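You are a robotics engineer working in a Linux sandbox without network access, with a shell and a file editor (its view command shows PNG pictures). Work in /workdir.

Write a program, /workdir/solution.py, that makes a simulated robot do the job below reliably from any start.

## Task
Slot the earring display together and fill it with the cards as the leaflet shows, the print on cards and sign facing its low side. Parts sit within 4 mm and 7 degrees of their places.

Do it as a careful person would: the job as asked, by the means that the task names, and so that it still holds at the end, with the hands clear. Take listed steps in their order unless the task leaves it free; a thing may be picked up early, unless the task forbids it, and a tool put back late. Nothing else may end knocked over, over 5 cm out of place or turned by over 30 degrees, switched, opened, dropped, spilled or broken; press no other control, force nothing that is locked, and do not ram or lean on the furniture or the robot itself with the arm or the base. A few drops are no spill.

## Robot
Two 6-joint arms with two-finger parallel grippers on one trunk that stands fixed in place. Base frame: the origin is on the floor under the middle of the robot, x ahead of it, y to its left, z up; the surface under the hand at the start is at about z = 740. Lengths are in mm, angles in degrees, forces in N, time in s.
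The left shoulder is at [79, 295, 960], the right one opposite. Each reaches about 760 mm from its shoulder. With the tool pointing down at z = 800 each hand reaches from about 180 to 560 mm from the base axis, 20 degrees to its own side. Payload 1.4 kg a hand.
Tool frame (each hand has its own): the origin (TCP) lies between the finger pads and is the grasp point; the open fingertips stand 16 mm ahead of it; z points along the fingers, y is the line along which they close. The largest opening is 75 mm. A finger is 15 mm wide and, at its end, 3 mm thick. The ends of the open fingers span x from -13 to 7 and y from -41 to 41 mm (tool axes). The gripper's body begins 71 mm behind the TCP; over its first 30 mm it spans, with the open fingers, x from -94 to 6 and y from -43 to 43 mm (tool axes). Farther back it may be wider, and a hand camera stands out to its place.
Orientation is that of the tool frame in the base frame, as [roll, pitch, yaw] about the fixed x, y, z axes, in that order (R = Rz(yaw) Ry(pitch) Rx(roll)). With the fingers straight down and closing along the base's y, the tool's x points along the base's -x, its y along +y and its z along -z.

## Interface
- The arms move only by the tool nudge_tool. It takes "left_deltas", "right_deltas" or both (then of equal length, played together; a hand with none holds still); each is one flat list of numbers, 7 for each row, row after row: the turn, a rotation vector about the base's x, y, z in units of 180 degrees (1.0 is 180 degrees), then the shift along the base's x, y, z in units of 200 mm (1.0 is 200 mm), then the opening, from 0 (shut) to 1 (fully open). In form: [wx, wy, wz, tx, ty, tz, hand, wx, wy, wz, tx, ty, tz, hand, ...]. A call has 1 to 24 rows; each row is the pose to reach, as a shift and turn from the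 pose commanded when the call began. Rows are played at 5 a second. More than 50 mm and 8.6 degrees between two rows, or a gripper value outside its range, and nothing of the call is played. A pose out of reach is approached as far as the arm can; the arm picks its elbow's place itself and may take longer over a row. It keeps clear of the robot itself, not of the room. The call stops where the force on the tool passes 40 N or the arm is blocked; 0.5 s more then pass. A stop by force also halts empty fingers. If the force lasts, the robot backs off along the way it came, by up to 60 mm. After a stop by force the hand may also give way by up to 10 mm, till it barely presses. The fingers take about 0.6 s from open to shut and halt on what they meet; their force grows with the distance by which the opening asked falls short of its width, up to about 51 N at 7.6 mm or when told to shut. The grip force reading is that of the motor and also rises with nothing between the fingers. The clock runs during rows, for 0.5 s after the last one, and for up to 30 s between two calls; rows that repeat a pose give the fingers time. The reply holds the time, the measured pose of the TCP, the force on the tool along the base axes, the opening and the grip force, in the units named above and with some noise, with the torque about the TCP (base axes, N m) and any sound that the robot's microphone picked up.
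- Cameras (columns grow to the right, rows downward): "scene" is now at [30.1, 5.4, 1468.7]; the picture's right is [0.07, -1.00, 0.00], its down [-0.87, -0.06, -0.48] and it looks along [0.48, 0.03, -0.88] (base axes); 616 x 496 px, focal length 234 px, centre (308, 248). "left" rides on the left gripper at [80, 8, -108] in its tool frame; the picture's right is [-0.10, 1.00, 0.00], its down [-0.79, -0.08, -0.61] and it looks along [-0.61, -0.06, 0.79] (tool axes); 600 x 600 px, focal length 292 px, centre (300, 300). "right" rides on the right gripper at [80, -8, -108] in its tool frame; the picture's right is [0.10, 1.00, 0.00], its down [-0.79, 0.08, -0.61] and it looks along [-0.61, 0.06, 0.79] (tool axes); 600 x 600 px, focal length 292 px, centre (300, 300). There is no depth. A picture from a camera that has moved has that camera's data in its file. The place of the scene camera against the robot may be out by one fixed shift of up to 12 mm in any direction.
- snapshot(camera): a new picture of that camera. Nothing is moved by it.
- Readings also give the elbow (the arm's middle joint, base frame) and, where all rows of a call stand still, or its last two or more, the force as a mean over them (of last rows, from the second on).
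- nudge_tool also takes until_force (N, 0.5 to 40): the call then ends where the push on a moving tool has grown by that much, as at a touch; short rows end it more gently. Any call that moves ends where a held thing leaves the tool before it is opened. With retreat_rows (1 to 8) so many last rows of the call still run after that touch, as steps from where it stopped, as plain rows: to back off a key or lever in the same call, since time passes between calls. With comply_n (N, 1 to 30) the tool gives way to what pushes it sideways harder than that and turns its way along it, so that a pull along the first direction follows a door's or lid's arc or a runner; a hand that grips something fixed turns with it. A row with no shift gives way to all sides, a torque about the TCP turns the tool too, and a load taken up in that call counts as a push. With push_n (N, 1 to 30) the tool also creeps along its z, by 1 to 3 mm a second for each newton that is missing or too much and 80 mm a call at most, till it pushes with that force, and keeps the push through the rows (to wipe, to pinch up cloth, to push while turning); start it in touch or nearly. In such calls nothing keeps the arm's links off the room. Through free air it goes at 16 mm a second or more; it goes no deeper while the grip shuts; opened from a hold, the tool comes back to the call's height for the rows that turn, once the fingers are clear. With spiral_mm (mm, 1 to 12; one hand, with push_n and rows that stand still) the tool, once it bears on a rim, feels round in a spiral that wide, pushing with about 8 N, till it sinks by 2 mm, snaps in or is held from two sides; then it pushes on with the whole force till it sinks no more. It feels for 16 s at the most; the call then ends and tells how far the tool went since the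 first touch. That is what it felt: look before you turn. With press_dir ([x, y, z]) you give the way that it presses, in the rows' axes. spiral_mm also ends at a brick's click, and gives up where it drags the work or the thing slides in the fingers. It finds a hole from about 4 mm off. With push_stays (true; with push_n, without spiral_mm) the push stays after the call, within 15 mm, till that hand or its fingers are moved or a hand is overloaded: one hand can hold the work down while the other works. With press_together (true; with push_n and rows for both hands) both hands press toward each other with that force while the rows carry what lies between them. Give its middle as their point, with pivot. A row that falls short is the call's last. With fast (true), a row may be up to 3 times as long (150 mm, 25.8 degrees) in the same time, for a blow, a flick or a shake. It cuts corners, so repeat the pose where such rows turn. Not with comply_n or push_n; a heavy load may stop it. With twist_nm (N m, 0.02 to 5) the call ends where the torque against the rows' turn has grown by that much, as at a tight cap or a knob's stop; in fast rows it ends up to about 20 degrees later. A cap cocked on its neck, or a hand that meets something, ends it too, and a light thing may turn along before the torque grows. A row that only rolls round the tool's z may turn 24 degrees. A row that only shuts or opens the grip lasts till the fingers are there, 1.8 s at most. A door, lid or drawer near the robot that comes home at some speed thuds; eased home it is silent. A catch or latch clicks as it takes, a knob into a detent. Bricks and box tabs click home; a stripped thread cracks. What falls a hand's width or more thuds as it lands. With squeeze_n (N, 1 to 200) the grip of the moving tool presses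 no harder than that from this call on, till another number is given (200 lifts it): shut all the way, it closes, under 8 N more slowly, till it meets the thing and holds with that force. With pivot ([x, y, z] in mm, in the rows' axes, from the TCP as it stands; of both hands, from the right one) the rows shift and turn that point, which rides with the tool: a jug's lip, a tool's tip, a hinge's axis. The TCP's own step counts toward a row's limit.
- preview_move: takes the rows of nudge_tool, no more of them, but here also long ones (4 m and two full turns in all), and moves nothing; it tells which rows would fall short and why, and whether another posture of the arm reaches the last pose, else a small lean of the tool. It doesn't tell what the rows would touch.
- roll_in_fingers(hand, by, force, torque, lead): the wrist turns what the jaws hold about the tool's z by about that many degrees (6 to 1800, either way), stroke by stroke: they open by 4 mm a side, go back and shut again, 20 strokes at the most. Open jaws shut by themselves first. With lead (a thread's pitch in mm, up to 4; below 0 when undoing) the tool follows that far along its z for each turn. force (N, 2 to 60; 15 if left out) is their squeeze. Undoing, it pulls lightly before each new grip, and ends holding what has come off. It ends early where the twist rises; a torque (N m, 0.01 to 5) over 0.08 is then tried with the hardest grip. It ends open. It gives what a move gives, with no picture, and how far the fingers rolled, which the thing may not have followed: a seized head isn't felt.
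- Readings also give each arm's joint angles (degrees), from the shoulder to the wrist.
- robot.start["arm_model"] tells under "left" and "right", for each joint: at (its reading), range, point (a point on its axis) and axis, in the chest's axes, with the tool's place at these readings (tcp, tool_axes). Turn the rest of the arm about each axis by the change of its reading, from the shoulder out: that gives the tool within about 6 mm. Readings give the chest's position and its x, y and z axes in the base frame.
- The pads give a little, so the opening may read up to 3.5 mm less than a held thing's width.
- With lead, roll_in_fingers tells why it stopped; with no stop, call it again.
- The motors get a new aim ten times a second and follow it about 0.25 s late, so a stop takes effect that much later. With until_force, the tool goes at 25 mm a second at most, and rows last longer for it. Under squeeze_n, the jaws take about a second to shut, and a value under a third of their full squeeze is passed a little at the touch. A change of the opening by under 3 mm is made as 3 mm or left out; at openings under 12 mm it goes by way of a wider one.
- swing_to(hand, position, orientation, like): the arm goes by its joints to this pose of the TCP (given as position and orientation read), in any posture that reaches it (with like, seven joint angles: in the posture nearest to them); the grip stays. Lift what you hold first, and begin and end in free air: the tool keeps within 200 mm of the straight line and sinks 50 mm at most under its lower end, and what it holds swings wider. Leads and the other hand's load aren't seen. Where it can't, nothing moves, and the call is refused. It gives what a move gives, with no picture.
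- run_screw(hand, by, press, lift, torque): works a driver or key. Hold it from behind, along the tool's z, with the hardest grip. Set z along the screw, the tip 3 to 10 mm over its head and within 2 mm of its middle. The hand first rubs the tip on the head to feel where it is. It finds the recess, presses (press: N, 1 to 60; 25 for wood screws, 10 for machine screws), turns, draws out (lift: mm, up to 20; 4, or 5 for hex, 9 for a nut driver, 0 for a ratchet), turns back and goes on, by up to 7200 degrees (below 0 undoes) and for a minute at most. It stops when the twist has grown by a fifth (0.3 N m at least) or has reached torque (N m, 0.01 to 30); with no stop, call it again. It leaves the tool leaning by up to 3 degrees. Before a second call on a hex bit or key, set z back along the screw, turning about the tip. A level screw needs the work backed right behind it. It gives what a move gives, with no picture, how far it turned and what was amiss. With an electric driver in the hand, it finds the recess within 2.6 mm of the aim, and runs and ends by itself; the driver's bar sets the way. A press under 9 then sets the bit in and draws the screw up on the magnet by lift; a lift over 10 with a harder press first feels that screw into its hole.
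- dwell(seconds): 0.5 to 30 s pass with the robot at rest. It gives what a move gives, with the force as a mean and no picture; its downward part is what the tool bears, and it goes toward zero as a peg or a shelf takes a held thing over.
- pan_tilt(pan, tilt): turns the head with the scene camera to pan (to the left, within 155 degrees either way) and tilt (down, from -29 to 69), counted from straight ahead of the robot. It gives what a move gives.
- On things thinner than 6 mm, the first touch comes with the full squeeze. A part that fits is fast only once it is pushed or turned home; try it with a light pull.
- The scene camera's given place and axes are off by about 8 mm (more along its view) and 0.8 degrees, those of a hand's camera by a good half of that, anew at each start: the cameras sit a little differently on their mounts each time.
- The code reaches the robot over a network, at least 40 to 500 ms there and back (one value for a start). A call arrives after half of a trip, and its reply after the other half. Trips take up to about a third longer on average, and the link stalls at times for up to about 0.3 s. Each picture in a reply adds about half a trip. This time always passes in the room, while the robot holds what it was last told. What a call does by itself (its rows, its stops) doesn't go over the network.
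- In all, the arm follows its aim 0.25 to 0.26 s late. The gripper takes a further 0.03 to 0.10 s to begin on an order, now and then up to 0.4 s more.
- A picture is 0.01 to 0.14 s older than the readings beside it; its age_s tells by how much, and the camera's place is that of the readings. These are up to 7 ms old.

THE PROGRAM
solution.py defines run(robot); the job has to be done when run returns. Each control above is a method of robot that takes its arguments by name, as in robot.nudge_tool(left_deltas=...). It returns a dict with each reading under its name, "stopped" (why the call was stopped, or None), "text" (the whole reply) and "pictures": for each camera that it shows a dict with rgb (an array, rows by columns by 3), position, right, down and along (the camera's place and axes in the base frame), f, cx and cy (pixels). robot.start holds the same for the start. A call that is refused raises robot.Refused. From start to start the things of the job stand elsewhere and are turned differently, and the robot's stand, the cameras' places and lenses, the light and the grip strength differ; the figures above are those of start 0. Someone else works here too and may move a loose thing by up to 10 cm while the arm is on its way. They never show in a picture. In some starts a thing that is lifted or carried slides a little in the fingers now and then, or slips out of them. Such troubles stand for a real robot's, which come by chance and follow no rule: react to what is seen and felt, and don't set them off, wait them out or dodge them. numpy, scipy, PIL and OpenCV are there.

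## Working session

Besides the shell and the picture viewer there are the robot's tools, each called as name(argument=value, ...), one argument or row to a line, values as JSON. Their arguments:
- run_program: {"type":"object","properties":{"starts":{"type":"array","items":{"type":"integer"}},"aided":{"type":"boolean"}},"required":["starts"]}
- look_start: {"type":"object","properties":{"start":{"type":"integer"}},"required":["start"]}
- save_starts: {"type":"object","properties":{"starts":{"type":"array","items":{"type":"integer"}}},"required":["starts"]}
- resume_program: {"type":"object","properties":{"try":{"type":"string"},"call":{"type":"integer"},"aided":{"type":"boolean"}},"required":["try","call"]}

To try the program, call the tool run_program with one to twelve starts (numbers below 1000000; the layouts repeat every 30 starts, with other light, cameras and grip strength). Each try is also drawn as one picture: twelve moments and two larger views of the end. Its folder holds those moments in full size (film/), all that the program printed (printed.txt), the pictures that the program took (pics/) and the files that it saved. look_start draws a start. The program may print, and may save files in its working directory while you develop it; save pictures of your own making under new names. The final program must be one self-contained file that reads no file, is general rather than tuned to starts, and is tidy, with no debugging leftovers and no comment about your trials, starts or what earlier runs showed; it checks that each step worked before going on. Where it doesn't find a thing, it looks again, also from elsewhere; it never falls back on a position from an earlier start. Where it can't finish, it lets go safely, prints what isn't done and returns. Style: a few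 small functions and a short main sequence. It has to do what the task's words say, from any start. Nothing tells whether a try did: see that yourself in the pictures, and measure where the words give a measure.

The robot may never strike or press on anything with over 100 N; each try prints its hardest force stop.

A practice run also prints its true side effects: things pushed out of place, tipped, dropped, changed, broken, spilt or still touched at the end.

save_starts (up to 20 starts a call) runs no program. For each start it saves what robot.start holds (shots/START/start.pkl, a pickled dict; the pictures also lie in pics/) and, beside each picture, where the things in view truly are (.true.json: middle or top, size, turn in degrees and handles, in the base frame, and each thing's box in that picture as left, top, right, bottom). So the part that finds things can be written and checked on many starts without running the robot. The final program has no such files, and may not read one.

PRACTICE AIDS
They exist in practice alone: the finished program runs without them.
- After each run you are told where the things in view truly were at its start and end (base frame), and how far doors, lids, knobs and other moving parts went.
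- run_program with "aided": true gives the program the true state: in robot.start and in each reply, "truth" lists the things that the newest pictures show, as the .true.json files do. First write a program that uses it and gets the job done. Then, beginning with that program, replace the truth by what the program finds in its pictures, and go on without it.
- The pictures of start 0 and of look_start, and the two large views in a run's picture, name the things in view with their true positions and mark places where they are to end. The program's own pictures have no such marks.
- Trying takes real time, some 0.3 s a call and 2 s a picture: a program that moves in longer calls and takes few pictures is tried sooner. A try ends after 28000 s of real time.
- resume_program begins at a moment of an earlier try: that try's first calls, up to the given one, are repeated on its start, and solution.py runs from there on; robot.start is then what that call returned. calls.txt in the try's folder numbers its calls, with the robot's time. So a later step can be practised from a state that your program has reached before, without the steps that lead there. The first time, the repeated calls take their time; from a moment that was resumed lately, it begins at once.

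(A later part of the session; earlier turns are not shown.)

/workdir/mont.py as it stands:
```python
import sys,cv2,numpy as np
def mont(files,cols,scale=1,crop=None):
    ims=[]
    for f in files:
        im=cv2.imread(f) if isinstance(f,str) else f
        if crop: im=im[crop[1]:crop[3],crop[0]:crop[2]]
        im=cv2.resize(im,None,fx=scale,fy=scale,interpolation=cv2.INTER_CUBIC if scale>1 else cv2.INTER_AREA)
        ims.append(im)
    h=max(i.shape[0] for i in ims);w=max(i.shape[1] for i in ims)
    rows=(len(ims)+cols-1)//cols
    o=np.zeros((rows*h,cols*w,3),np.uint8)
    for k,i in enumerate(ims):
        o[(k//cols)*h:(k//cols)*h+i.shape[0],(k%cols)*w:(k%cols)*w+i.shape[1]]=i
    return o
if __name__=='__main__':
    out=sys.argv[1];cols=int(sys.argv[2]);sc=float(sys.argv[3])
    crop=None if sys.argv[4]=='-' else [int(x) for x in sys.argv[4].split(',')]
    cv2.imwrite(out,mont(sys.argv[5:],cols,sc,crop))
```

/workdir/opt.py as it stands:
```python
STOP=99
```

```bash
cd /workdir && cat dev.py sm.py mk.sh build.py
```

```text
# ================= DEV ONLY
import pickle, zlib, io, time, traceback, os, sys
np.set_printoptions(precision=2, suppress=True, linewidth=200)
SH = dict(BASE=BASE, SIDE=SIDE, RAIL=RAIL, CARD=CARD, SIGN=SIGN, CARD_HOLDER=CARD_HOLDER, SIDE_HOLDER=SIDE_HOLDER)
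LOGF = None
def log(*a):
    global LOGF
    if LOGF is None: LOGF = open('log.txt', 'w')
    print(*a, file=LOGF, flush=True)
class Rob:
    def __init__(s, r): s.r = r; s.start = r.start; s.Refused = r.Refused; s.n = 0; s.t = 0; s.last = None; s.pic = None
    def __getattr__(s, k):
        def f(**kw):
            r = getattr(s.r, k)(**kw); s.n += 1; s.t = r.get('t', s.t); s.last = r
            if k == 'snapshot': s.pic = r['pictures'][kw['camera']]
            if r.get('stopped'): log('   STOPPED', s.n, r['stopped'], r['text'][:300])
            elif k == 'nudge_tool':
                odd = [l for l in r['text'].split('\n') if l.strip() and not l.startswith(('left_', 'right_', 't:', 'chest', 'head pan', 'left joints', 'right joints'))]
                key = ''.join(c for c in str(odd) if not c.isdigit())
                if key != getattr(Rob, 'key', '[]'): log('   TEXT', s.n, odd)
                Rob.key = key
            return r
        return f
def dumps(o):
    b = io.BytesIO(); p = pickle.Pickler(b)
    def pid(x):
        if isinstance(x, Rob) or type(x).__name__ == 'Fake': return 'robot'
        if isinstance(x, type) and x.__name__ in globals() and x is globals()[x.__name__] and x.__module__ == Bench.__module__: return 'G' + x.__name__
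        if isinstance(x, Shape): return next((k for k, v in SH.items() if v is x), None)
    p.persistent_id = pid; p.dump(o); return zlib.compress(b.getvalue(), 1)
def loads(b, robot=None):
    u = pickle.Unpickler(io.BytesIO(zlib.decompress(b)))
    u.persistent_load = lambda k: robot if k == 'robot' else SH[k] if k in SH else globals()[k[1:]]
    return u.load()
def fmt(v): return '[' + ' '.join(f'{x:.1f}' for x in v) + ']'
def trace(cls, name, say):
    f = getattr(cls, name)
    def g(s, *a, **k):
        t0 = time.process_time(); r = f(s, *a, **k)
        m = say(s, r, *a, **k)
        if m: log(f' {s.robot.n} t{s.robot.t:.0f} {name} {m}' + (f' cpu{time.process_time()-t0:.0f}' if time.process_time() - t0 > 3 else ''))
        return r
    setattr(cls, name, g)
_look = Bench.look
SAVE = True
def look(s, view):
    if SAVE:
        fr, h = s.free, s.heights; s.free = s.heights = None
        who = next((a.name for a in s.arms if a.camera is view.camera), 'scene')
        open(f'look{s.robot.n:04d}.z', 'wb').write(dumps((s, who, {k: (cv2.imencode('.jpg', v, [1, 97])[1] if k == 'rgb' else v) for k, v in s.robot.pic.items()})))
        s.free, s.heights = fr, h
    return _look(s, view)
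Bench.look = look
def short(t): return {'holder of the sides': 'stand', 'card holder': 'holder'}.get(t.name, t.name.split()[0][:4]) + ('*' if isinstance(t.parent, Arm) else '')
trace(Bench, 'look', lambda s, r, v: next((a.name for a in s.arms if a.camera is v.camera), 'scene') + ' ' + ' '.join(f'{short(t)}{q*100:.0f}' for t, q in r.items() if q is not None and (t.shape is not CARD or t.parent is not s.holder)))
trace(Survey, 'locate', lambda s, r, v, t: f'{t.name} {r} {fmt(unpose(t.pose)[[0,1,5]])}')
def tilt(g): return f'{fmt(g[:3,3])} tilt{np.degrees(np.arctan2(g[0,2],-g[2,2])):.0f} flip{int(g[1,1]<0)}'
trace(Handling, 'plan', lambda s, r, p, *g: sys._getframe(2).f_code.co_name in ('take', 'reseat', 'draw_holder') and f'{p.name} ' + (f'{r.arm.name} {tilt(r.grip)} lean{np.degrees(np.arcsin(r.grip[2,1])):.0f}' if r else 'None'))
trace(Handling, 'close_on', lambda s, r, p, pl: f'{p.name} {r} w{pl.arm.opening:.1f}' + (f' off{fmt(unpose(pl.grip@p.seat))}' if r else ''))
_off = Seat.offset
def soff(s, part):
    r = _off(s, part); a = part.parent; who = sys._getframe(1).f_code.co_name
    if who == 'insert': log(f'   {who} {part.name} off{fmt(r)}' + (f' F{fmt(a.force)}' if isinstance(a, Arm) else ''))
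    return r
Seat.offset = soff
_h = Seat.height
def sh(s, part):
    r = _h(s, part)
    if sys._getframe(1).f_code.co_name == 'press_home' and r != getattr(s, 'lasth', None): s.lasth = r; log(f'   pressed h{r:.1f} off{fmt(_off(s, part))}')
    return r
Seat.height = sh
_al = Arm.alight
def al(s, tool):
    b = s.bias.copy(); _al(s, tool); g = s.joints(tool)
    print(s.robot.n, s.name, *np.r_[g, g - s.joints(raised(tool, 6)), s.true_q - g, b, (s.pose - tool)[:3, 3]].round(3), file=open('al.txt', 'a'))
    s.errs = getattr(s, 'errs', 0) + 1
Arm.alight = al
def hov(s, r, goal, grip, tol):
    n, s.errs = s.errs, 0
    return f'{s.name} n{n} {fmt(unpose(inv(goal)@s.pose@inv(grip)))}'
trace(Arm, 'hover', hov)
trace(Arm, 'pull', lambda s, r, tool: sys._getframe(2).f_code.co_name in ('haul', 'draw_holder') and f'{s.name} {fmt(unpose(inv(tool)@s.pose))} F{fmt(s.force)}')
trace(Bench, 'go', lambda s, r, arm, way: way and f'{arm.name} n{len(way)} q{way[-1].round().astype(int).tolist()}' + (f' err{fmt(arm.true_q-way[-1])} bias{fmt(arm.bias)}' if abs(arm.true_q-way[-1]).max() > 1.2 or abs(arm.bias).max() > 1 else ''))
trace(Display, 'choose_path', lambda s, r: f'{fmt(unpose(r[-1])[[0,1,5]])} n{len(r)} rails{len(s.in_the_way(r)[0])}')
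trace(Display, 'hauling', lambda s, r, p: f'{r.arm.name} {fmt(r.grip[:3,3])} {len(r.goal)}/{len(p)}')
def state(d): return ' '.join(f'{short(p)} h{s.height(p):.1f} x{s.offset(p)[0]:.1f} r{s.offset(p)[3]:.1f};' for p, s in d.seats.items() if p.shape is not CARD or p is list(d.seats)[-1] or not s.holds(p))
_mend = Handling.mend
def mend(s):
    if sys._getframe(1).f_code.co_name in ('fit_in', 'check'): log('  STATE', state(s))
    _mend(s)
Handling.mend = mend
_rs = Handling.reseat
def reseat(s, p):
    log('  RESEAT', p.name, fmt(s.seats[p].offset(p))); _rs(s, p); log('  STATE', state(s))
Handling.reseat = reseat
_rec = Handling.recover
def recover(s):
    log('  RECOVER', s.robot.n, getattr(s, 'why', None)); open(f'ckr{s.robot.n}.z', 'wb').write(dumps((s, 0, s.robot.n))); _rec(s)
Handling.recover = recover
_ti = Trouble.__init__
def ti(s, m): _ti(s, m); log('  TROUBLE', m[:150])
Trouble.__init__ = ti
RESUME = None; STOP = 99; EXTRA = None
def run(robot):
    rob = Rob(robot); t0 = time.time(); k = 0
    if RESUME:
        d, k, rob.n = loads(open(RESUME, 'rb').read(), rob)
    else: d = Display(rob)
    steps = leaflet(d)
    try:
        while k < min(len(steps), STOP):
            log('STEP', k, steps[k][0], 'call', rob.n, 't', rob.t, 'real', int(time.time() - t0), 'cpu', int(time.process_time()))
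            d.persist(*steps[k][1:]); k += 1
            open(f'ck{k:02d}.z', 'wb').write(dumps((d, k, rob.n)))
        if EXTRA: EXTRA(d)
        print('done', k, 't', int(rob.t), 'real', int(time.time() - t0))
    except Exception as e:
        log(traceback.format_exc()); print('FAILED in', k, steps[min(k, len(steps) - 1)][0], repr(e)[:200])
        open('ckfail.z', 'wb').write(dumps((d, k, rob.n)))
# sm.py RUN : summary of logs
import sys,glob,re
for run in sorted(glob.glob(f'runs/{int(sys.argv[1]):03d}_*')):
    if len(sys.argv)>2 and run.split('start')[1] not in sys.argv[2:]: continue
    L=open(run+'/log.txt').read().split('\n');out=[];n=0;pr=0
    for l in L:
        w=l.split()
        if not w: continue
        if w[0]=='STEP': out.append('|')
        elif 'close_on' in l: out.append(w[3][:2]+('!' if 'False' in l else ''))
        elif w[0]=='insert' and 'sm' : pass
        elif w[0]=='pressed': out[-1]+='p'
        elif w[0]=='DOWN': out[-1]+='v'
        elif w[0]=='RESEAT': out.append('RESEAT('+' '.join(w[1:])+')')
        elif w[0]=='TROUBLE': out.append('TROUBLE('+' '.join(w[1:])[-60:]+')')
        elif 'locate' in l and len(out)>1: out.append('LOC('+w[3]+(' F' if 'False' in l else '')+')')
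    print(run[5:],' '.join(out))
#!/bin/bash
# mk.sh "STOP=1" ...
cd /workdir; printf '%s\n' "$@" > opt.py; python3 build.py dev.py opt.py; cat core.py dev.py > devcore.py; python3 -c "import solution"
import glob,sys
core=''.join(open(f).read() for f in sorted(glob.glob('/workdir/src/p*.py')))
open('/workdir/core.py','w').write(core)
if len(sys.argv)>1:
    open('/workdir/solution.py','w').write(core if sys.argv[1]=='final' else core+''.join(open('/workdir/'+f).read() for f in sys.argv[1:]))
```

```bash
cd /workdir && python3 sm.py 23; ls runs/023_start19 | grep -v look | head -40; ls runs/023_start19/pics | head -3; cat lk.py
```

```text
023_start13 | | ba | sip sipp | rapp rap TROUBLE(the right arm fell short) LOC(rail F) LOC(rail F) LOC(rail F) LOC(rail F) LOC(rail) LOC(base F) LOC(base) TROUBLE(the display has been moved) LOC(rail F) LOC(rail F) LOC(rail F) LOC(rail F) LOC(rail) RESEAT(rail [0.8 0.5 0.6 0.1 -1.1 -0.0]) rap RESEAT(rail [0.3 -0.2 1.2 -0.1 1.0 -0.1]) rap RESEAT(rail [-0.0 0.2 1.4 0.5 -1.0 0.1]) rap TROUBLE(the right arm fell short) LOC(rail F) LOC(rail F) LOC(rail F) LOC(rail F) LOC(rail) TROUBLE(the right arm fell short) LOC(rail F) LOC(rail F) LOC(rail F) LOC(rail F) LOC(rail) TROUBLE(the right arm fell short) LOC(rail F) LOC(rail F) LOC(rail F) LOC(rail F) LOC(rail) TROUBLE(the right arm fell short) an 11
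023_start19 | | ra ba | sip sip | rap rapp LOC(rail) ra! rap RESEAT(rail [-0.0 -0.1 1.2 -1.4 -0.6 -0.1]) rapp RESEAT(rail [-0.2 0.0 1.8 0.2 -1.2 -0.1]) rap | gr rep rep rep | yep yep yep | grp grp gr grp | sip |
023_start25 | | ba | sip sip | rapp rap RESEAT(rail [1.4 0.1 1.5 -1.3 -1.1 -0.2]) rapp RESEAT(rail [0.4 -0.0 2.7 0.3 1.9 0.0]) rap RESEAT(rail [0.4 0.0 1.5 -0.7 -1.1 -0.2]) rap RESEAT(rail [0.2 0.1 2.2 0.2 1.5 0.0]) rap RESEAT(rail [0.1 0.0 1.4 -1.4 -0.9 -0.1]) rap RESEAT(rail [-0.1 0.1 1.5 0.2 1.1 0.0]) rap TROUBLE(the rail does not sit right) rap RESEAT(rail [-0.0 0.2 2.1 0.1 1.3 -0.1]) rap RESEAT(rail [0.0 -0.1 1.5 -0.2 -1.0 -0.1]) rap RESEAT(rail [0.1 0.3 1.7 1.1 0.9 -0.1]) rap | gr rep rep rep rep | yep yep yep | grp grp grp | sip |
023_start28 | | ra ra ba | sip sip | LOC(rail) ra! rappppppppppppp rap RESEAT(rail [0.6 -0.1 1.8 -0.3 -1.0 -0.1]) rap RESEAT(rail [0.4 0.1 2.3 0.5 1.5 -0.1]) rap RESEAT(rail [0.2 0.0 1.6 -1.3 -0.9 -0.2]) rap RESEAT(rail [0.3 0.1 2.0 0.2 1.1 -0.0]) rap RESEAT(rail [0.4 -0.1 1.5 -0.3 -1.0 -0.1]) rap RESEAT(rail [0.4 0.1 2.4 -0.2 1.1 -0.1]) rap TROUBLE(the rail does not sit right) RESEAT(rail [0.8 0.1 1.0 -0.2 -1.1 -0.1]) rap RESEAT(rail [0.1 0.1 2.2 0.0 1.2 -0.1]) rap RESEAT(rail [0.3 -0.1 1.6 -1.1 -0.9 -0.2]) rap RESEAT(rail [0.2 0.2 1.5 0.1 0.8 -0.1]) rap RESEAT(rail [0.1 -0.2 1.2 -1.1 -0.8 -0.2]) rap RESEAT(rail [0.1 0.1 1.4 0.1 0.9 -0.1]) rapp TROUBLE(the rail does not sit right) rap | gr rep rep rep | yep yep yep | grp grp gr grp | sip | LOC(base F) LOC(base) TROUBLE(the display has been moved)
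023_start3 | | ra ba | sip sip | rappp rapppp rapppp | rep rep rep | yep yep yep | grp grp grpppppppppp | sip |
023_start8 | | ra ba | sip sip | rapp rapppppppppp ra TROUBLE(ng left the tool; the commanded pose is now the measured one) LOC(rail) LOC(rail F) LOC(rail) ra! rap RESEAT(rail [-0.2 0.0 1.8 -0.0 -0.8 0.2]) rap | gr rep rep reppppppp | yep yep yep | grp grp gr grp | sip |
al.txt
calls.txt
ck01.z
ck02.z
ck03.z
ck04.z
ck05.z
ck06.z
ck07.z
ck08.z
ck09.z
film
film.png
log.txt
pics
printed.txt
solution.py
000_left.json
000_left.png
000_right.json
# lk.py RUN n n n [-c crop thing] : replay looks and overlay
from devcore import *
import devcore,glob
from mont import mont
devcore.SAVE=False
def load(run,n):
    run=glob.glob(f'runs/{int(run):03d}_*')[0] if run.isdigit() else glob.glob('runs/*'+run)[0]
    d,who,p=loads(open(f'{run}/look{int(n):04d}.z','rb').read());p['rgb']=cv2.imdecode(p['rgb'],1)
    return d,View(p,d.head if who=='scene' else getattr(d,who).camera),who
def overlay(d,view,sc=1.5,crop=None,dots=True):
    im=np.ascontiguousarray(np.clip(view.rgb,0,255).astype(np.uint8)[:,:,::-1]);o0=np.zeros(2)
    if crop is not None:
        c=view.project(moved(inv(view.camera.pose),crop[0]));h=crop[1];o0=np.clip(c-h,0,np.array(im.shape[1::-1])-2*h).astype(int);im=im[o0[1]:o0[1]+2*h,o0[0]:o0[0]+2*h]
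    im=cv2.resize(im,None,fx=sc,fy=sc,interpolation=cv2.INTER_CUBIC)
    for t in d.things*dots:
        o=Outline(view,t.shape,t.belief.between(view.camera,t)[0],moved(inv(t.pose),d.screens(view.camera)))
        for u in (o.pixels+.5-o0)*sc:
            if 0<=u[1]<im.shape[0] and 0<=u[0]<im.shape[1]: im[int(u[1]),int(u[0])]=(255,0,255) if t.colour in('white','green') else (255,255,0)
    return im
if __name__=='__main__':
    A=[a for a in sys.argv[2:] if a[0]!='-'];F={a[1]:a[2:] for a in sys.argv[2:] if a[0]=='-'};ims=[]
    for n in A:
        d,v,who=load(sys.argv[1],n)
        if 'b' not in F: r=devcore._look(d,v);print(n,who,' '.join(f'{short(t)}{q*100:.0f}' for t,q in r.items() if q is not None))
        crop=None;sc=float(F.get('s',1))
        if 'c' in F:
            t=next((a.held for a in d.arms if a.held),d.base) if 't' not in F else eval('d.'+F['t']);crop=(moved(t.pose,np.array(eval(F.get('p','0,0,10')))),int(F['c']));sc=300*sc/crop[1]
        ims.append(overlay(d,v,sc,crop,'n' not in F))
    cv2.imwrite('v/a.png',mont(ims,int(F.get('w',2))))
```

```bash
cd /workdir && awk '/STEP 3/,/STEP 4/' runs/023_start19/log.txt | cut -c1-170 | head -150
```

```text
STEP 3 the rails call 148 t 322.2 real 366 cpu 59
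 148 t322 plan rail left [30.0 0.0 20.0] tilt-15 flip1 lean0
 150 t331 go left n1 q[14, 30, 111, 25, -5, 21]
 151 t331 look left holder89 rail84 rail90
 153 t333 look left holder90 rail84 rail90
 154 t336 hover left n1 [-0.4 -0.1 0.2 0.0 0.0 -0.1]
 156 t338 close_on rail True w17.6 off[-0.2 -0.0 0.2 -0.0 0.0 -0.0]
 159 t351 go right n2 q[-55, -8, 98, 72, 0, 0]
 161 t362 go left n3 q[-44, 57, 38, 75, -11, 45]
 162 t368 go right n1 q[-2, 5, 110, 37, 42, -30]
 163 t368 look right base92 holder68 rail62 rail69 rail*73 side61 side52
 164 t368 look left base72 stand75 rail*76 side67 side59 sign81
 166 t373 hover left n1 [0.4 0.6 1.5 0.3 -0.1 -0.1]
 167 t373 look right base80 holder76 rail62 rail68 rail*72 side61 side49
 168 t373 look left base76 stand78 rail*75 side63 side67 sign78
 171 t381 hover left n3 [0.2 0.1 1.9 -0.1 0.0 -0.0]
   insert rail off[-0.3 -0.5 5.0 0.1 0.2 0.0] F[-2.2 1.7 2.4]
 176 t387 look right base86 holder83 rail61 rail66 rail*73 side64 side54
 177 t387 look left base75 stand37 rail*77 side62 side56
   pressed h0.2 off[-0.1 -0.2 0.1 -0.1 0.0 -0.1]
 181 t393 look right base89 holder76 rail62 rail66 rail74 side64 side53
 182 t393 look left base76 stand66 rail76 side67 side68 sign70
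  STATE side h-0.3 x0.0 r1.6; side h-0.1 x-0.2 r0.2; rail h-0.0 x0.0 r-0.3;
 182 t393 plan rail left [-60.0 0.0 20.0] tilt0 flip0 lean0
 185 t408 go left n3 q[-15, 32, 109, 39, 0, -105]
 186 t408 look left holder78 rail87 rail84
 188 t410 look left holder80 rail86 rail86
 189 t412 hover left n1 [-0.1 -0.7 -0.2 0.1 0.1 -0.0]
 191 t415 close_on rail True w17.2 off[0.9 0.0 -0.4 0.0 -0.1 0.0]
 195 t433 go left n4 q[-49, 56, 51, 74, -1, 42]
 196 t437 go right n1 q[-2, -13, 135, 15, 35, -5]
 197 t437 look right base62 holder65 stand79 rail83 rail81 rail*75 side52 side58 sign58
 198 t437 look left base69 stand86 rail86 rail79 rail*82 side76 sign80
 200 t442 hover left n1 [-0.1 -0.5 0.3 0.1 0.2 0.1]
 201 t442 look right base64 holder74 stand80 rail82 rail80 rail*81 side54 side55 sign57
 202 t442 look left base69 stand88 rail75 rail77 rail*79 side77 sign76
 204 t448 hover left n2 [-0.4 0.5 -1.4 0.2 0.1 0.0]
   insert rail off[0.1 0.9 8.1 0.2 0.2 -0.1] F[-0.7 0.6 2.9]
 209 t452 look right base74 holder59 stand79 rail83 rail78 rail*79 side60 side55 sign55
 210 t452 look left base69 stand86 rail77 rail76 rail*77 side75 sign77
   pressed h6.6 off[-0.5 0.9 6.6 0.2 0.1 -0.1]
 213 t457 look right base70 holder75 stand81 rail82 rail81 rail*79 side56 side56 sign59
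 214 t457 look left base69 stand86 rail72 rail77 rail*74 side77 sign78
   pressed h0.5 off[-0.6 0.0 0.4 0.2 -0.0 -0.0]
 218 t463 look right base70 holder56 stand81 rail82 rail72 rail74 side58 side57 sign58
 219 t463 look left base73 stand83 holder74 rail75 rail75 rail76 side68 side52 sign78
  STATE side h-0.3 x0.1 r1.5; side h0.4 x-0.1 r0.5; rail h0.0 x-0.0 r-0.5; rail h0.0 x-0.3 r0.3;
 219 t463 plan rail left [30.0 0.0 20.0] tilt-0 flip1 lean0
 222 t474 go left n2 q[-29, 22, 125, 33, 0, 54]
 223 t474 look left holder90 rail0 side82
 223 t474 locate rail True [408.5 172.6 96.6]
 223 t474 close_on rail False w32.2
 223 t474 plan rail left [30.0 0.0 20.0] tilt-0 flip1 lean0
 225 t483 go left n2 q[-22, 36, 103, 42, 0, 62]
 226 t483 look left holder94 rail89
 228 t485 look left holder93 rail89
 229 t488 hover left n1 [-0.4 0.0 -0.4 0.1 0.2 -0.2]
 231 t490 close_on rail True w17.4 off[-0.4 -0.0 0.1 -0.0 0.3 0.0]
 234 t500 go right n1 q[-55, -8, 98, 72, 0, 0]
 236 t510 go left n3 q[-55, 57, 50, 74, -1, 36]
 237 t517 go right n1 q[-17, -14, 132, 46, 62, -64]
 238 t517 look right base59 holder70 rail80 rail*68 rail83 side54 side56
 239 t517 look left base64 stand81 rail78 rail79 rail*81 side64 side77 sign79
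 241 t522 hover left n1 [0.9 -0.0 0.6 0.0 0.1 -0.0]
 242 t522 look right base57 holder72 rail82 rail79 rail*68 side58 side56
 243 t522 look left base78 stand78 rail74 rail87 rail*74 side63 side77 sign78
 249 t536 hover left n6 [0.4 0.7 0.5 0.0 -0.1 -0.1]
   insert rail off[1.2 0.3 6.6 0.3 -0.4 0.0] F[-0.6 -0.5 2.0]
 254 t541 look right base55 holder65 rail82 rail74 rail*61 side46 side57
 255 t541 look left base79 rail79 rail*79 rail91 side68 side74 sign71
   pressed h1.2 off[-0.0 0.0 0.6 0.0 -0.3 0.1]
 259 t548 look right base56 holder68 rail81 rail68 rail75 side52 side59
 260 t548 look left base68 stand84 rail74 rail72 rail77 side52 side75 sign78
  STATE side h-0.4 x-0.0 r0.9; side h-0.3 x-0.2 r-0.7; rail h2.3 x0.0 r-1.1; rail h2.8 x-0.1 r0.2; rail h0.2 x0.1 r0.4;
 262 t556 go left n3 q[-32, 44, 58, 76, -45, 80]
 263 t556 look left base86 stand75 rail66 rail76 rail71 side63 side64 sign63
 264 t556 look right base56 holder73 rail74 rail80 rail78 side53 side57
  RESEAT rail [-0.0 -0.1 1.2 -1.4 -0.6 -0.1]
 264 t556 plan rail right [60.0 0.0 20.0] tilt-0 flip1 lean0
 268 t571 go left n2 q[55, -8, 98, 72, 0, 0]
 270 t580 go right n2 q[28, 35, 82, 64, 0, -62]
 271 t580 look right base60 holder87 rail73 rail76 rail80 side57 side63
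 273 t583 look right base60 holder88 rail77 rail76 rail83 side55 side47
 274 t586 hover right n1 [-0.2 -0.0 0.2 0.0 0.0 -0.1]
 276 t588 close_on rail True w17.6 off[-0.0 0.0 -0.1 -0.0 -0.6 -0.0]
 278 t598 go left n1 q[-22, 39, 69, 72, -58, 71]
 279 t598 look left stand65 rail64 rail66 rail*70 side53 side71 sign71
 280 t598 look right base62 holder85 rail76 rail82 rail*78 side51
 283 t604 hover right n1 [0.0 1.9 0.3 0.4 -0.2 0.2]
 284 t604 look left stand61 rail59 rail64 rail*70 side54 side61 sign63
 285 t604 look right base62 holder90 rail65 rail81 rail*80 side59
 286 t608 hover right n1 [0.2 0.3 0.5 0.3 -0.1 -0.1]
   insert rail off[-1.2 0.3 10.2 0.3 0.9 -0.3] F[1.2 -0.6 2.5]
 291 t616 hover right n1 [1.1 -0.2 2.6 -0.1 0.1 -0.3]
 292 t616 look left base77 stand64 rail62 rail67 rail*71 side55 side68 sign67
 293 t616 look right base69 holder90 rail75 rail82 rail*76 side56 side65
 297 t626 hover right n4 [-0.8 0.6 0.5 -0.1 0.4 -0.0]
   insert rail off[-2.3 0.5 5.5 -0.0 0.8 0.2] F[-0.7 -0.3 3.1]
 302 t631 look left base80 stand66 rail58 rail65 rail*70 side46 side59 sign62
 303 t631 look right base67 holder82 rail74 rail84 rail*78 side55 side62
   pressed h2.6 off[-1.7 -0.5 2.4 0.0 -0.1 0.2]
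 306 t636 look left base67 stand67 rail55 rail66 rail*69 side50 side68 sign81
 307 t636 look right base68 holder81 rail75 rail80 rail*76 side56 side66
   pressed h-0.6 off[0.5 -0.9 -0.7 0.2 -0.0 0.3]
 311 t642 look left stand64 rail64 rail67 rail69 side44 side60 sign69
 312 t642 look right base69 holder87 rail73 rail83 rail84 side60 side62
  STATE side h0.4 x0.4 r0.8; side h0.8 x0.3 r-0.2; rail h3.8 x-0.4 r0.1; rail h1.5 x-0.4 r-0.2; rail h-0.1 x0.3 r0.5;
 314 t652 go left n2 q[-40, 9, 122, 8, -16, 28]
 315 t652 look left base78 stand63 rail80 rail78 rail75 side64 side52 sign60
 316 t652 look right base70 holder88 rail71 rail83 rail84 side59 side64
  RESEAT rail [-0.2 0.0 1.8 0.2 -1.2 -0.1]
 316 t652 plan rail right [60.0 0.0 20.0] tilt-0 flip1 lean0
 319 t664 go left n1 q[55, -8, 98, 72, 0, 0]
 320 t668 go right n2 q[31, 28, 96, 57, 1, -58]
 321 t668 look right base65 holder82 rail71 rail71 rail81 side55 side60
 323 t672 look right base62 holder81 rail71 rail77 rail82 side59 side44
 324 t675 hover right n1 [-0.6 0.0 -0.6 -0.1 0.2 0.1]
 326 t677 close_on rail True w17.2 off[1.0 0.0 -1.2 0.0 -1.6 -0.0]
 328 t687 go left n1 q[-45, -5, 136, -10, 12, -10]
 329 t687 look left base79 stand83 holder78 rail85 rail*85 side48 side67 rail81 sign72
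 330 t687 look right base61 holder83 rail72 rail78 rail*73 side61
 333 t692 look left base64 stand85 holder78 rail87 rail*83 side51 side70 rail81 sign76
 334 t692 look right base62 holder83 rail74 rail80 rail*73 side61
   pressed h-1.1 off[-0.6 -0.2 -1.5 0.5 -0.2 -0.1]
 338 t698 look left base64 stand84 holder77 rail82 rail81 side55 side69 rail81 sign79
 339 t698 look right base66 holder82 rail70 rail73 rail82 side54 side52
  STATE side h0.1 x0.4 r0.5; side h-0.5 x-0.1 r-0.3; rail h0.1 x-0.2 r0.8; rail h1.6 x0.1 r-0.2; rail h-0.1 x0.4 r-0.1;
STEP 4 the red cards call 339 t 697.6 real 840 cpu 96
```

```bash
cd /workdir && awk '/STEP 3/,/STEP 4/' runs/023_start25/log.txt | grep -E "STATE|RESEAT|pressed|plan|close_on|insert" | cut -c1-170 | head -70; cat shots/3/pics/*scene.true.json 2>/dev/null | head -c 1200; ls shots/3 shots/3/pics
```

```text
 129 t298 plan rail right [0.0 0.0 20.0] tilt15 flip0 lean0
 139 t322 close_on rail True w17.3 off[-0.3 0.0 -0.9 0.0 0.0 0.0]
   insert rail off[0.8 0.5 4.5 0.0 -0.3 0.0] F[0.2 -0.6 2.7]
   pressed h2.2 off[1.8 0.1 1.2 -0.1 -0.6 0.1]
   pressed h0.1 off[1.8 0.1 -0.2 0.1 0.2 0.1]
  STATE side h0.0 x0.1 r2.4; side h0.9 x-0.2 r1.1; rail h0.2 x0.7 r0.6;
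 167 t366 plan rail right [-30.0 0.0 20.0] tilt0 flip0 lean0
 178 t393 close_on rail True w17.3 off[-0.5 0.0 1.0 0.0 -0.1 0.0]
   insert rail off[-1.8 0.7 4.3 0.2 0.4 -0.1] F[1.1 -1.0 1.4]
   pressed h0.3 off[0.2 0.1 0.2 0.1 -0.0 -0.3]
  STATE side h0.3 x-0.0 r1.3; side h0.0 x0.1 r-0.6; rail h3.7 x1.2 r-1.2; rail h0.2 x0.2 r0.4;
  RESEAT rail [1.4 0.1 1.5 -1.3 -1.1 -0.2]
 205 t442 plan rail right [60.0 0.0 20.0] tilt-15 flip1 lean0
 214 t458 close_on rail True w17.3 off[-0.2 -0.0 -1.4 -0.0 -1.1 0.0]
   pressed h3.9 off[1.5 -0.3 1.9 0.2 -1.1 -0.1]
   pressed h0.0 off[0.8 -0.3 -0.1 0.1 -0.1 -0.1]
  STATE side h-0.2 x-0.0 r1.7; side h0.4 x0.1 r0.9; rail h-0.1 x0.4 r0.1; rail h6.3 x0.6 r0.1;
  RESEAT rail [0.4 -0.0 2.7 0.3 1.9 0.0]
 232 t478 plan rail left [-60.0 0.0 20.0] tilt0 flip0 lean0
 244 t508 close_on rail True w17.3 off[0.0 0.0 1.2 0.0 1.5 0.0]
   pressed h-0.1 off[-0.3 -0.2 -0.4 0.1 0.2 0.1]
  STATE side h0.1 x0.0 r0.8; side h0.2 x0.0 r-0.2; rail h3.0 x-0.0 r-0.8; rail h-0.2 x-0.3 r0.4;
  RESEAT rail [0.4 0.0 1.5 -0.7 -1.1 -0.2]
 261 t537 plan rail right [60.0 0.0 20.0] tilt-15 flip1 lean0
 272 t568 close_on rail True w17.3 off[-0.0 -0.0 -1.5 -0.0 -1.0 -0.0]
   pressed h0.3 off[0.7 -0.2 0.1 0.2 -0.1 -0.1]
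  STATE side h0.5 x0.2 r1.6; side h0.2 x0.0 r0.6; rail h-0.4 x0.5 r0.3; rail h4.3 x0.4 r0.0;
  RESEAT rail [0.2 0.1 2.2 0.2 1.5 0.0]
 288 t591 plan rail left [-60.0 0.0 20.0] tilt0 flip0 lean0
 299 t619 close_on rail True w17.6 off[0.4 0.0 0.9 0.0 1.3 0.0]
   pressed h-0.4 off[0.0 -0.1 -0.5 0.1 0.1 0.0]
  STATE side h-0.2 x-0.1 r0.8; side h0.2 x-0.0 r-0.5; rail h2.7 x-0.2 r-1.4; rail h0.2 x-0.4 r0.4;
  RESEAT rail [0.1 0.0 1.4 -1.4 -0.9 -0.1]
 316 t648 plan rail right [60.0 0.0 20.0] tilt-15 flip1 lean0
 325 t667 close_on rail True w17.3 off[-1.2 -0.0 1.3 -0.0 -0.8 -0.0]
   pressed h-0.1 off[0.7 -0.2 -0.3 0.0 -0.1 -0.1]
  STATE side h0.3 x0.1 r1.7; side h0.0 x0.2 r0.3; rail h-0.6 x0.3 r0.1; rail h3.0 x0.2 r0.0;
  RESEAT rail [-0.1 0.1 1.5 0.2 1.1 0.0]
 339 t684 plan rail left [-60.0 0.0 20.0] tilt0 flip0 lean0
 352 t718 close_on rail True w17.3 off[-0.2 0.0 0.4 0.0 1.0 0.0]
   pressed h-0.2 off[-0.2 -0.0 -0.3 0.1 0.1 0.0]
  STATE side h-0.2 x0.1 r0.8; side h0.2 x0.2 r-0.5; rail h2.5 x-0.1 r-0.4; rail h0.1 x-0.3 r0.7;
 377 t775 plan rail left [0.0 0.0 20.0] tilt-0 flip1 lean0
 387 t797 close_on rail True w17.3 off[0.1 0.0 -0.5 -0.0 -0.1 -0.0]
   insert rail off[0.9 -0.1 5.7 -0.1 -0.2 -0.2] F[0.1 -1.1 3.2]
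   pressed h0.4 off[0.1 -0.5 0.3 -0.3 -0.1 -0.2]
  STATE side h0.1 x-0.1 r2.1; side h0.0 x0.3 r0.2; rail h-0.4 x-0.2 r0.3; rail h4.0 x-0.3 r-0.2; rail h-0.0 x-0.0 r0.0;
  RESEAT rail [-0.0 0.2 2.1 0.1 1.3 -0.1]
 419 t857 plan rail left [-60.0 0.0 20.0] tilt0 flip0 lean0
 429 t877 close_on rail True w17.6 off[-0.1 0.0 -1.3 0.0 1.3 0.0]
   pressed h-0.1 off[-0.4 -0.5 -0.4 0.4 0.2 -0.2]
  STATE side h-0.2 x-0.1 r0.8; side h0.6 x0.6 r-0.4; rail h1.8 x-0.6 r-0.3; rail h0.4 x-0.7 r1.2; rail h2.6 x-0.2 r-0.1;
  RESEAT rail [0.0 -0.1 1.5 -0.2 -1.0 -0.1]
 443 t892 plan rail right [60.0 0.0 20.0] tilt-0 flip1 lean0
 454 t919 close_on rail True w17.6 off[-0.2 -0.0 1.0 -0.0 -0.7 -0.0]
   pressed h0.5 off[0.1 -0.2 0.3 -0.1 0.1 0.1]
  STATE side h-0.3 x-0.4 r1.8; side h-0.2 x-0.3 r0.3; rail h0.4 x0.1 r0.4; rail h3.4 x0.0 r1.2; rail h-0.0 x0.1 r0.5;
  RESEAT rail [0.1 0.3 1.7 1.1 0.9 -0.1]
 470 t946 plan rail left [-60.0 0.0 20.0] tilt0 flip0 lean0
 481 t974 close_on rail True w17.6 off[-0.4 0.0 0.5 0.0 0.8 0.0]
   pressed h0.1 off[0.1 -0.1 0.1 0.0 -0.0 -0.1]
  STATE side h0.0 x-0.1 r1.4; side h-0.3 x-0.0 r-0.2; rail h1.6 x0.1 r-0.0; rail h0.0 x0.2 r0.2; rail h1.9 x0.1 r0.0;
{"time_s": 0.0, "things": [{"name": "display base", "centre": [488.0, 23.0, 751.0], "size": [232.0, 160.0, 22.0], "yaw": 149.0, "tilt": 0, "foot_top_z": [740.0, 762.0], "box": [271, 196, 359, 269]}, {"name": "stepped side", "centre": [354.0, -226.0, 834.0], "size": [6.0, 140.0, 176.0], "yaw": -99.0, "tilt": 0, "foot_top_z": [746.0, 922.0], "box": [400, 228, 423, 296]}, {"name": "stepped side", "centre": [346.0, -277.0, 834.0], "size": [6.0, 140.0, 176.0], "yaw": -99.0, "tilt": 0, "foot_top_z": [746.0, 922.0], "box": [420, 237, 441, 300]}, {"name": "slotted rail", "centre": [249.0, 292.0, 749.0], "size": [228.0, 18.0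, 18.0], "yaw": -84.0, "tilt": 0, "foot_top_z": [740.0, 758.0], "box": [163, 288, 252, 298]}, {"name": "slotted rail", "centre": [250.0, 38.0, 749.0], "size": [228.0, 18.0, 18.0], "yaw": -79.0, "tilt": 0, "foot_top_z": [740.0, 758.0], "box": [259, 293, 347, 309]}, {"name": "slotted rail", "centre": [317.0, 236.0, 749.0], "size": [228.0, 18.0, 18.0], "yaw": -89.0, "tilt": 0, "foot_top_z": [740.0, 758.0], "box": [192, 264, 276, 278]}, {"name": "green earring card", "centre": [444.0, 298.0, 775.0], "size": [42.0, 6.0, 58.0], "yaw": -78.0, "tilt": 3, "foot_top_z": [746.0, 80shots/3:
pics
start.pkl

shots/3/pics:
000_left.json
000_left.png
000_left.true.json
000_right.json
000_right.png
000_right.true.json
000_scene.json
000_scene.png
000_scene.true.json
```

```bash
cd /workdir && for s in 3 8 19 28; do echo == $s; grep -E "STATE" runs/023_start$s/log.txt | cut -c8-150 | (if [ $s = 28 ]; then sed -n '1,4p;17,40p'; else cat; fi); done
```

```text
== 3
 side h-1.0 x-0.6 r0.1;
 side h0.6 x0.1 r-0.1; side h0.4 x-0.7 r0.0;
 side h0.3 x0.5 r1.7; side h0.0 x-0.1 r0.6; rail h0.7 x-0.1 r1.2;
 side h0.3 x0.4 r1.7; side h0.1 x-0.3 r1.6; rail h0.1 x-0.4 r-0.5; rail h1.3 x-2.4 r0.9;
 side h0.0 x-0.1 r2.3; side h-0.5 x-0.1 r1.5; rail h0.4 x0.5 r1.8; rail h0.6 x0.0 r0.5; rail h0.3 x0.2 r0.4;
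 side h-0.3 x-0.2 r2.2; side h0.4 x0.1 r1.3; rail h-0.1 x0.3 r0.4; rail h0.3 x-0.1 r1.0; rail h0.7 x-0.0 r-0.5; red h0.0 x-0.2 r-4.0;
 side h-0.2 x-0.5 r2.1; side h0.3 x0.1 r1.3; rail h0.2 x0.4 r0.4; rail h0.2 x-0.5 r0.9; rail h0.3 x-0.1 r-0.4; red h-0.2 x-0.6 r-1.9;
 side h-0.2 x-0.4 r2.0; side h-0.3 x-0.2 r1.3; rail h0.5 x0.1 r0.6; rail h0.7 x-0.2 r0.8; rail h0.6 x-0.2 r-0.5; red h-0.1 x-0.6 r3.9;
 side h-0.3 x-0.5 r2.0; side h0.3 x-0.2 r1.4; rail h0.4 x0.2 r-0.2; rail h0.4 x0.1 r0.7; rail h0.4 x0.1 r-0.3; yell h0.0 x-0.7 r0.9;
 side h-0.1 x-0.4 r2.1; side h0.4 x-0.1 r1.4; rail h-0.1 x0.1 r0.1; rail h0.1 x0.0 r0.7; rail h-0.0 x0.1 r-0.4; yell h0.6 x-0.7 r1.6;
 side h0.4 x-0.2 r2.5; side h-0.2 x-0.5 r1.5; rail h-0.0 x-0.2 r0.3; rail h0.1 x-0.3 r0.9; rail h0.3 x-0.2 r-0.2; yell h0.2 x-0.5 r4.2;
 side h-0.1 x-0.1 r2.1; side h0.2 x-0.5 r1.5; rail h-0.0 x-0.0 r0.5; rail h0.3 x-0.3 r0.7; rail h0.2 x-0.2 r-0.3; gree h-0.3 x-0.7 r1.1;
 side h-0.6 x-0.2 r2.1; side h0.1 x-0.1 r1.4; rail h0.1 x0.0 r0.5; rail h0.5 x0.1 r0.6; rail h0.6 x0.3 r-0.6; gree h0.0 x-1.8 r1.8;
 side h0.3 x-0.4 r1.4; side h-0.6 x-0.5 r1.3; rail h0.2 x0.8 r0.5; rail h0.2 x0.4 r0.7; rail h0.1 x0.3 r-0.6; gree h-0.4 x-0.2 r2.2;
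 side h-0.0 x0.2 r2.1; side h0.2 x0.0 r1.3; rail h-0.3 x0.4 r0.2; rail h0.4 x0.7 r-0.1; rail h0.8 x0.7 r-0.3; sign h1.0 x0.3 r0.2;
 side h-0.3 x-0.1 r2.3; side h-0.1 x-0.2 r1.4; rail h0.0 x-0.1 r0.4; rail h0.3 x-0.0 r0.2; rail h0.1 x-0.2 r-0.2; sign h0.6 x-0.5 r0.4;
 side h-0.1 x-0.1 r1.9; side h-0.0 x-0.3 r0.8; rail h0.5 x0.5 r-1.3; rail h-0.1 x0.7 r0.4; rail h0.1 x-0.2 r0.2; sign h0.8 x1.4 r-0.2;
== 8
 side h0.9 x-0.9 r0.1;
 side h0.1 x-0.4 r0.1; side h0.8 x-0.3 r-0.0;
 side h0.4 x-0.1 r1.6; side h-0.1 x-0.0 r0.6; rail h0.6 x0.4 r2.1;
 side h0.3 x0.2 r1.9; side h-0.2 x-0.0 r0.9; rail h-0.0 x-0.0 r-0.5; rail h0.1 x0.2 r0.8;
 side h-0.3 x-0.1 r2.8; side h0.1 x-0.0 r1.3; rail h0.3 x0.0 r-0.7; rail h0.6 x-0.1 r0.0; rail h2.8 x-0.2 r0.5;
 side h1.0 x0.3 r3.6; side h-0.2 x-0.1 r1.7; rail h0.1 x-0.3 r-0.9; rail h0.1 x-0.1 r-0.1; rail h-0.2 x-0.3 r0.7;
 side h0.1 x0.3 r2.8; side h0.0 x0.0 r1.4; rail h-0.1 x0.3 r0.4; rail h0.5 x0.3 r0.2; rail h0.5 x0.1 r0.4; red h-0.1 x0.1 r-3.4;
 side h0.3 x0.2 r2.6; side h-0.1 x0.1 r1.1; rail h-0.1 x0.2 r-0.0; rail h1.2 x0.2 r0.0; rail h1.3 x-0.1 r0.3; red h0.3 x0.3 r1.2;
 side h-0.3 x0.3 r2.3; side h-0.3 x0.2 r0.9; rail h-0.0 x0.1 r0.3; rail h1.8 x0.0 r0.0; rail h1.8 x0.0 r0.4; red h0.1 x0.9 r4.7;
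 side h-0.3 x0.0 r2.7; side h0.4 x0.1 r1.4; rail h-0.0 x0.1 r0.0; rail h0.1 x0.0 r0.1; rail h1.9 x-0.1 r0.4; yell h0.4 x-0.9 r5.2;
 side h-0.3 x-0.1 r2.8; side h-0.2 x0.1 r1.4; rail h0.2 x0.2 r-0.0; rail h0.2 x0.3 r0.1; rail h1.7 x-0.2 r0.3; yell h-0.4 x-0.8 r1.8;
 side h0.6 x-0.0 r2.5; side h0.2 x0.2 r1.2; rail h-0.4 x0.2 r0.0; rail h-0.2 x0.1 r0.2; rail h1.4 x0.0 r0.2; yell h-0.2 x0.3 r1.7;
 side h-0.3 x-0.0 r2.6; side h-0.3 x-0.2 r1.4; rail h0.2 x0.6 r0.3; rail h0.4 x0.6 r-0.0; rail h0.4 x0.2 r-0.1; gree h-0.1 x-0.9 r-3.4;
 side h-0.3 x-0.3 r2.8; side h-0.5 x-0.2 r1.3; rail h0.2 x0.2 r0.3; rail h0.2 x0.1 r0.0; rail h0.2 x0.2 r-0.2; gree h0.4 x0.5 r-3.0;
 side h-0.3 x-0.1 r2.7; side h-0.1 x0.0 r0.6; rail h0.1 x0.5 r0.3; rail h0.1 x0.2 r0.0; rail h0.1 x0.2 r-0.3; gree h0.2 x-1.0 r-1.5;
 side h0.1 x0.9 r2.6; side h0.0 x0.1 r1.0; rail h0.2 x0.9 r0.3; rail h0.6 x0.5 r-0.1; rail h0.6 x0.2 r-0.5; sign h-0.0 x0.5 r0.2;
 side h0.1 x0.3 r2.4; side h-0.3 x-0.0 r1.4; rail h-0.1 x0.2 r0.2; rail h0.1 x0.2 r0.3; rail h0.2 x0.3 r-0.2; sign h0.7 x0.4 r1.2;
 side h0.0 x0.1 r2.6; side h0.3 x-0.0 r0.9; rail h-0.2 x0.5 r0.2; rail h-0.1 x0.2 r0.2; rail h0.2 x0.0 r-0.1; sign h0.6 x1.5 r-0.4;
== 19
 side h-0.1 x0.0 r0.4;
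 side h0.2 x-0.0 r0.3; side h0.1 x-0.3 r-0.3;
 side h-0.3 x0.0 r1.6; side h-0.1 x-0.2 r0.2; rail h-0.0 x0.0 r-0.3;
 side h-0.3 x0.1 r1.5; side h0.4 x-0.1 r0.5; rail h0.0 x-0.0 r-0.5; rail h0.0 x-0.3 r0.3;
 side h-0.4 x-0.0 r0.9; side h-0.3 x-0.2 r-0.7; rail h2.3 x0.0 r-1.1; rail h2.8 x-0.1 r0.2; rail h0.2 x0.1 r0.4;
 side h0.4 x0.4 r0.8; side h0.8 x0.3 r-0.2; rail h3.8 x-0.4 r0.1; rail h1.5 x-0.4 r-0.2; rail h-0.1 x0.3 r0.5;
 side h0.1 x0.4 r0.5; side h-0.5 x-0.1 r-0.3; rail h0.1 x-0.2 r0.8; rail h1.6 x0.1 r-0.2; rail h-0.1 x0.4 r-0.1;
 side h-0.2 x0.3 r0.8; side h-0.1 x-0.0 r-0.3; rail h0.1 x-0.2 r0.4; rail h1.0 x0.3 r-0.2; rail h-0.3 x0.3 r0.0; red h-0.1 x0.3 r1.1;
 side h-0.2 x-0.2 r0.6; side h-0.3 x0.1 r-0.7; rail h0.3 x-0.5 r0.4; rail h0.3 x-0.3 r-0.3; rail h-0.1 x-0.1 r0.0; red h-0.4 x-0.2 r-4.4;
 side h-0.1 x0.4 r0.9; side h0.0 x0.1 r-0.9; rail h0.0 x0.2 r0.4; rail h0.3 x0.2 r-0.2; rail h0.0 x-0.0 r0.0; red h-0.2 x1.0 r1.8;
 side h-0.4 x-0.0 r0.6; side h-0.1 x-0.0 r-1.0; rail h0.0 x-0.1 r0.5; rail h0.1 x-0.0 r-0.1; rail h0.3 x-0.1 r-0.1; yell h-0.5 x-0.5 r0.5;
 side h-0.4 x0.0 r0.7; side h-0.4 x-0.0 r-1.4; rail h0.2 x-0.0 r0.3; rail h0.2 x-0.3 r-0.1; rail h0.5 x-0.1 r-0.1; yell h0.2 x-0.2 r4.3;
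 side h-0.1 x-0.0 r0.4; side h-0.2 x-0.1 r-0.7; rail h0.1 x0.2 r0.6; rail h0.5 x0.3 r-0.0; rail h-0.1 x0.3 r0.0; yell h0.4 x0.0 r3.9;
 side h-0.2 x0.1 r1.0; side h-0.1 x-0.5 r-0.7; rail h0.1 x0.1 r0.3; rail h0.2 x-0.4 r-0.0; rail h-0.1 x-0.2 r0.3; gree h0.5 x-0.4 r0.6;
 side h0.3 x-0.1 r1.3; side h-0.2 x-0.1 r-0.7; rail h-0.0 x-0.1 r0.3; rail h0.0 x-0.2 r-0.1; rail h-0.0 x-0.3 r0.5; gree h0.2 x-0.3 r0.9;
 side h-0.5 x-0.1 r0.6; side h-0.4 x-0.2 r-0.7; rail h0.0 x-0.1 r0.4; rail h-0.1 x-0.2 r-0.1; rail h0.1 x-0.2 r0.4; gree h-0.2 x-0.6 r1.4;
 side h0.0 x0.5 r0.7; side h-0.0 x-0.0 r-0.9; rail h-0.3 x-0.3 r0.3; rail h-0.1 x0.1 r-0.2; rail h0.2 x-0.1 r0.3; sign h0.8 x-0.4 r0.2;
 side h0.2 x0.4 r0.6; side h-0.2 x0.0 r-0.6; rail h-0.2 x-0.2 r0.4; rail h0.0 x-0.2 r0.1; rail h-0.4 x-0.2 r-0.2; sign h0.4 x-1.3 r0.1;
 side h0.0 x0.3 r0.5; side h0.2 x-0.0 r-1.1; rail h-0.1 x0.1 r0.4; rail h0.3 x-0.2 r-0.0; rail h-0.4 x0.3 r0.1; sign h0.6 x-0.0 r-0.5;
== 28
 side h-0.1 x-0.1 r0.4;
 side h0.2 x0.2 r0.5; side h0.3 x-0.2 r-0.0;
 side h0.6 x0.9 r2.5; side h0.0 x0.1 r0.5; rail h-0.0 x-0.4 r-0.1;
 side h0.1 x0.4 r0.8; side h-0.4 x-0.2 r-0.8; rail h3.5 x0.2 r-0.2; rail h0.5 x-0.4 r0.5;
 side h0.2 x0.0 r1.6; side h-0.2 x0.0 r0.7; rail h-0.0 x-0.2 r0.2; rail h-0.0 x-0.4 r-0.6; rail h0.3 x0.0 r0.9;
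 side h0.2 x0.2 r1.7; side h0.2 x0.3 r0.6; rail h-0.4 x-0.4 r-0.0; rail h0.4 x-0.7 r-0.3; rail h0.9 x-0.4 r0.6; red h-0.2 x-0.5 r1.0;
 side h-0.1 x-0.1 r1.6; side h0.1 x0.4 r0.1; rail h-0.0 x0.2 r0.1; rail h0.0 x-0.1 r-0.1; rail h0.4 x0.1 r0.6; red h-0.3 x0.2 r4.4;
 side h0.4 x0.2 r1.5; side h-0.0 x0.5 r0.6; rail h-0.0 x-0.2 r0.0; rail h0.1 x-0.2 r-0.0; rail h0.7 x-0.3 r0.7; red h-0.1 x0.3 r1.1;
 side h-0.2 x0.1 r0.9; side h0.3 x0.2 r0.6; rail h0.2 x0.5 r-0.1; rail h0.7 x0.6 r-0.4; rail h1.1 x0.2 r0.8; yell h-0.6 x-0.7 r-4.4;
 side h0.2 x-0.1 r1.3; side h0.5 x0.2 r0.7; rail h-0.4 x-0.3 r0.1; rail h-0.0 x-0.3 r0.2; rail h1.1 x-0.1 r0.7; yell h0.5 x-0.4 r4.0;
 side h0.4 x0.1 r1.5; side h0.2 x0.2 r0.7; rail h-0.2 x-0.1 r0.2; rail h-0.1 x0.2 r0.1; rail h1.0 x0.4 r0.8; yell h0.1 x-0.5 r2.5;
 side h0.0 x0.2 r1.0; side h0.1 x0.1 r0.4; rail h-0.3 x0.2 r0.5; rail h-0.1 x0.4 r-0.2; rail h0.7 x-0.9 r0.3; gree h-0.4 x0.8 r-4.6;
 side h0.0 x-0.1 r1.5; side h-0.5 x-0.2 r0.6; rail h0.5 x-0.0 r0.6; rail h0.6 x-0.1 r-0.0; rail h0.7 x-0.0 r0.6; gree h0.1 x-0.4 r0.7;
 side h-0.1 x-0.1 r1.7; side h1.0 x0.2 r0.1; rail h-0.1 x0.2 r0.6; rail h0.1 x0.6 r0.2; rail h0.1 x0.2 r0.3; gree h0.1 x-0.1 r0.5;
 side h0.2 x0.5 r1.5; side h0.4 x0.4 r0.2; rail h-0.9 x-0.6 r-0.9; rail h-0.2 x0.3 r-0.0; rail h-0.1 x0.2 r-0.2; sign h-0.1 x-1.1 r0.2;
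 side h-0.2 x0.1 r1.7; side h0.3 x0.2 r0.8; rail h-0.1 x-0.3 r-0.0; rail h0.0 x-0.1 r0.1; rail h0.5 x0.2 r-0.3; sign h0.7 x-2.8 r0.7;
 side h0.3 x-0.1 r2.0; side h0.1 x0.1 r0.9; rail h-0.4 x-1.0 r0.3; rail h-0.1 x-0.5 r0.2; rail h0.2 x0.2 r-0.2; sign h0.5 x-3.1 r-0.8;
 side h0.3 x-0.0 r1.0; side h0.2 x0.0 r0.0; rail h-0.3 x0.6 r0.4; rail h-0.1 x0.2 r0.2; rail h0.1 x-0.2 r-0.2; sign h0.3 x-0.2 r-0.0;
```

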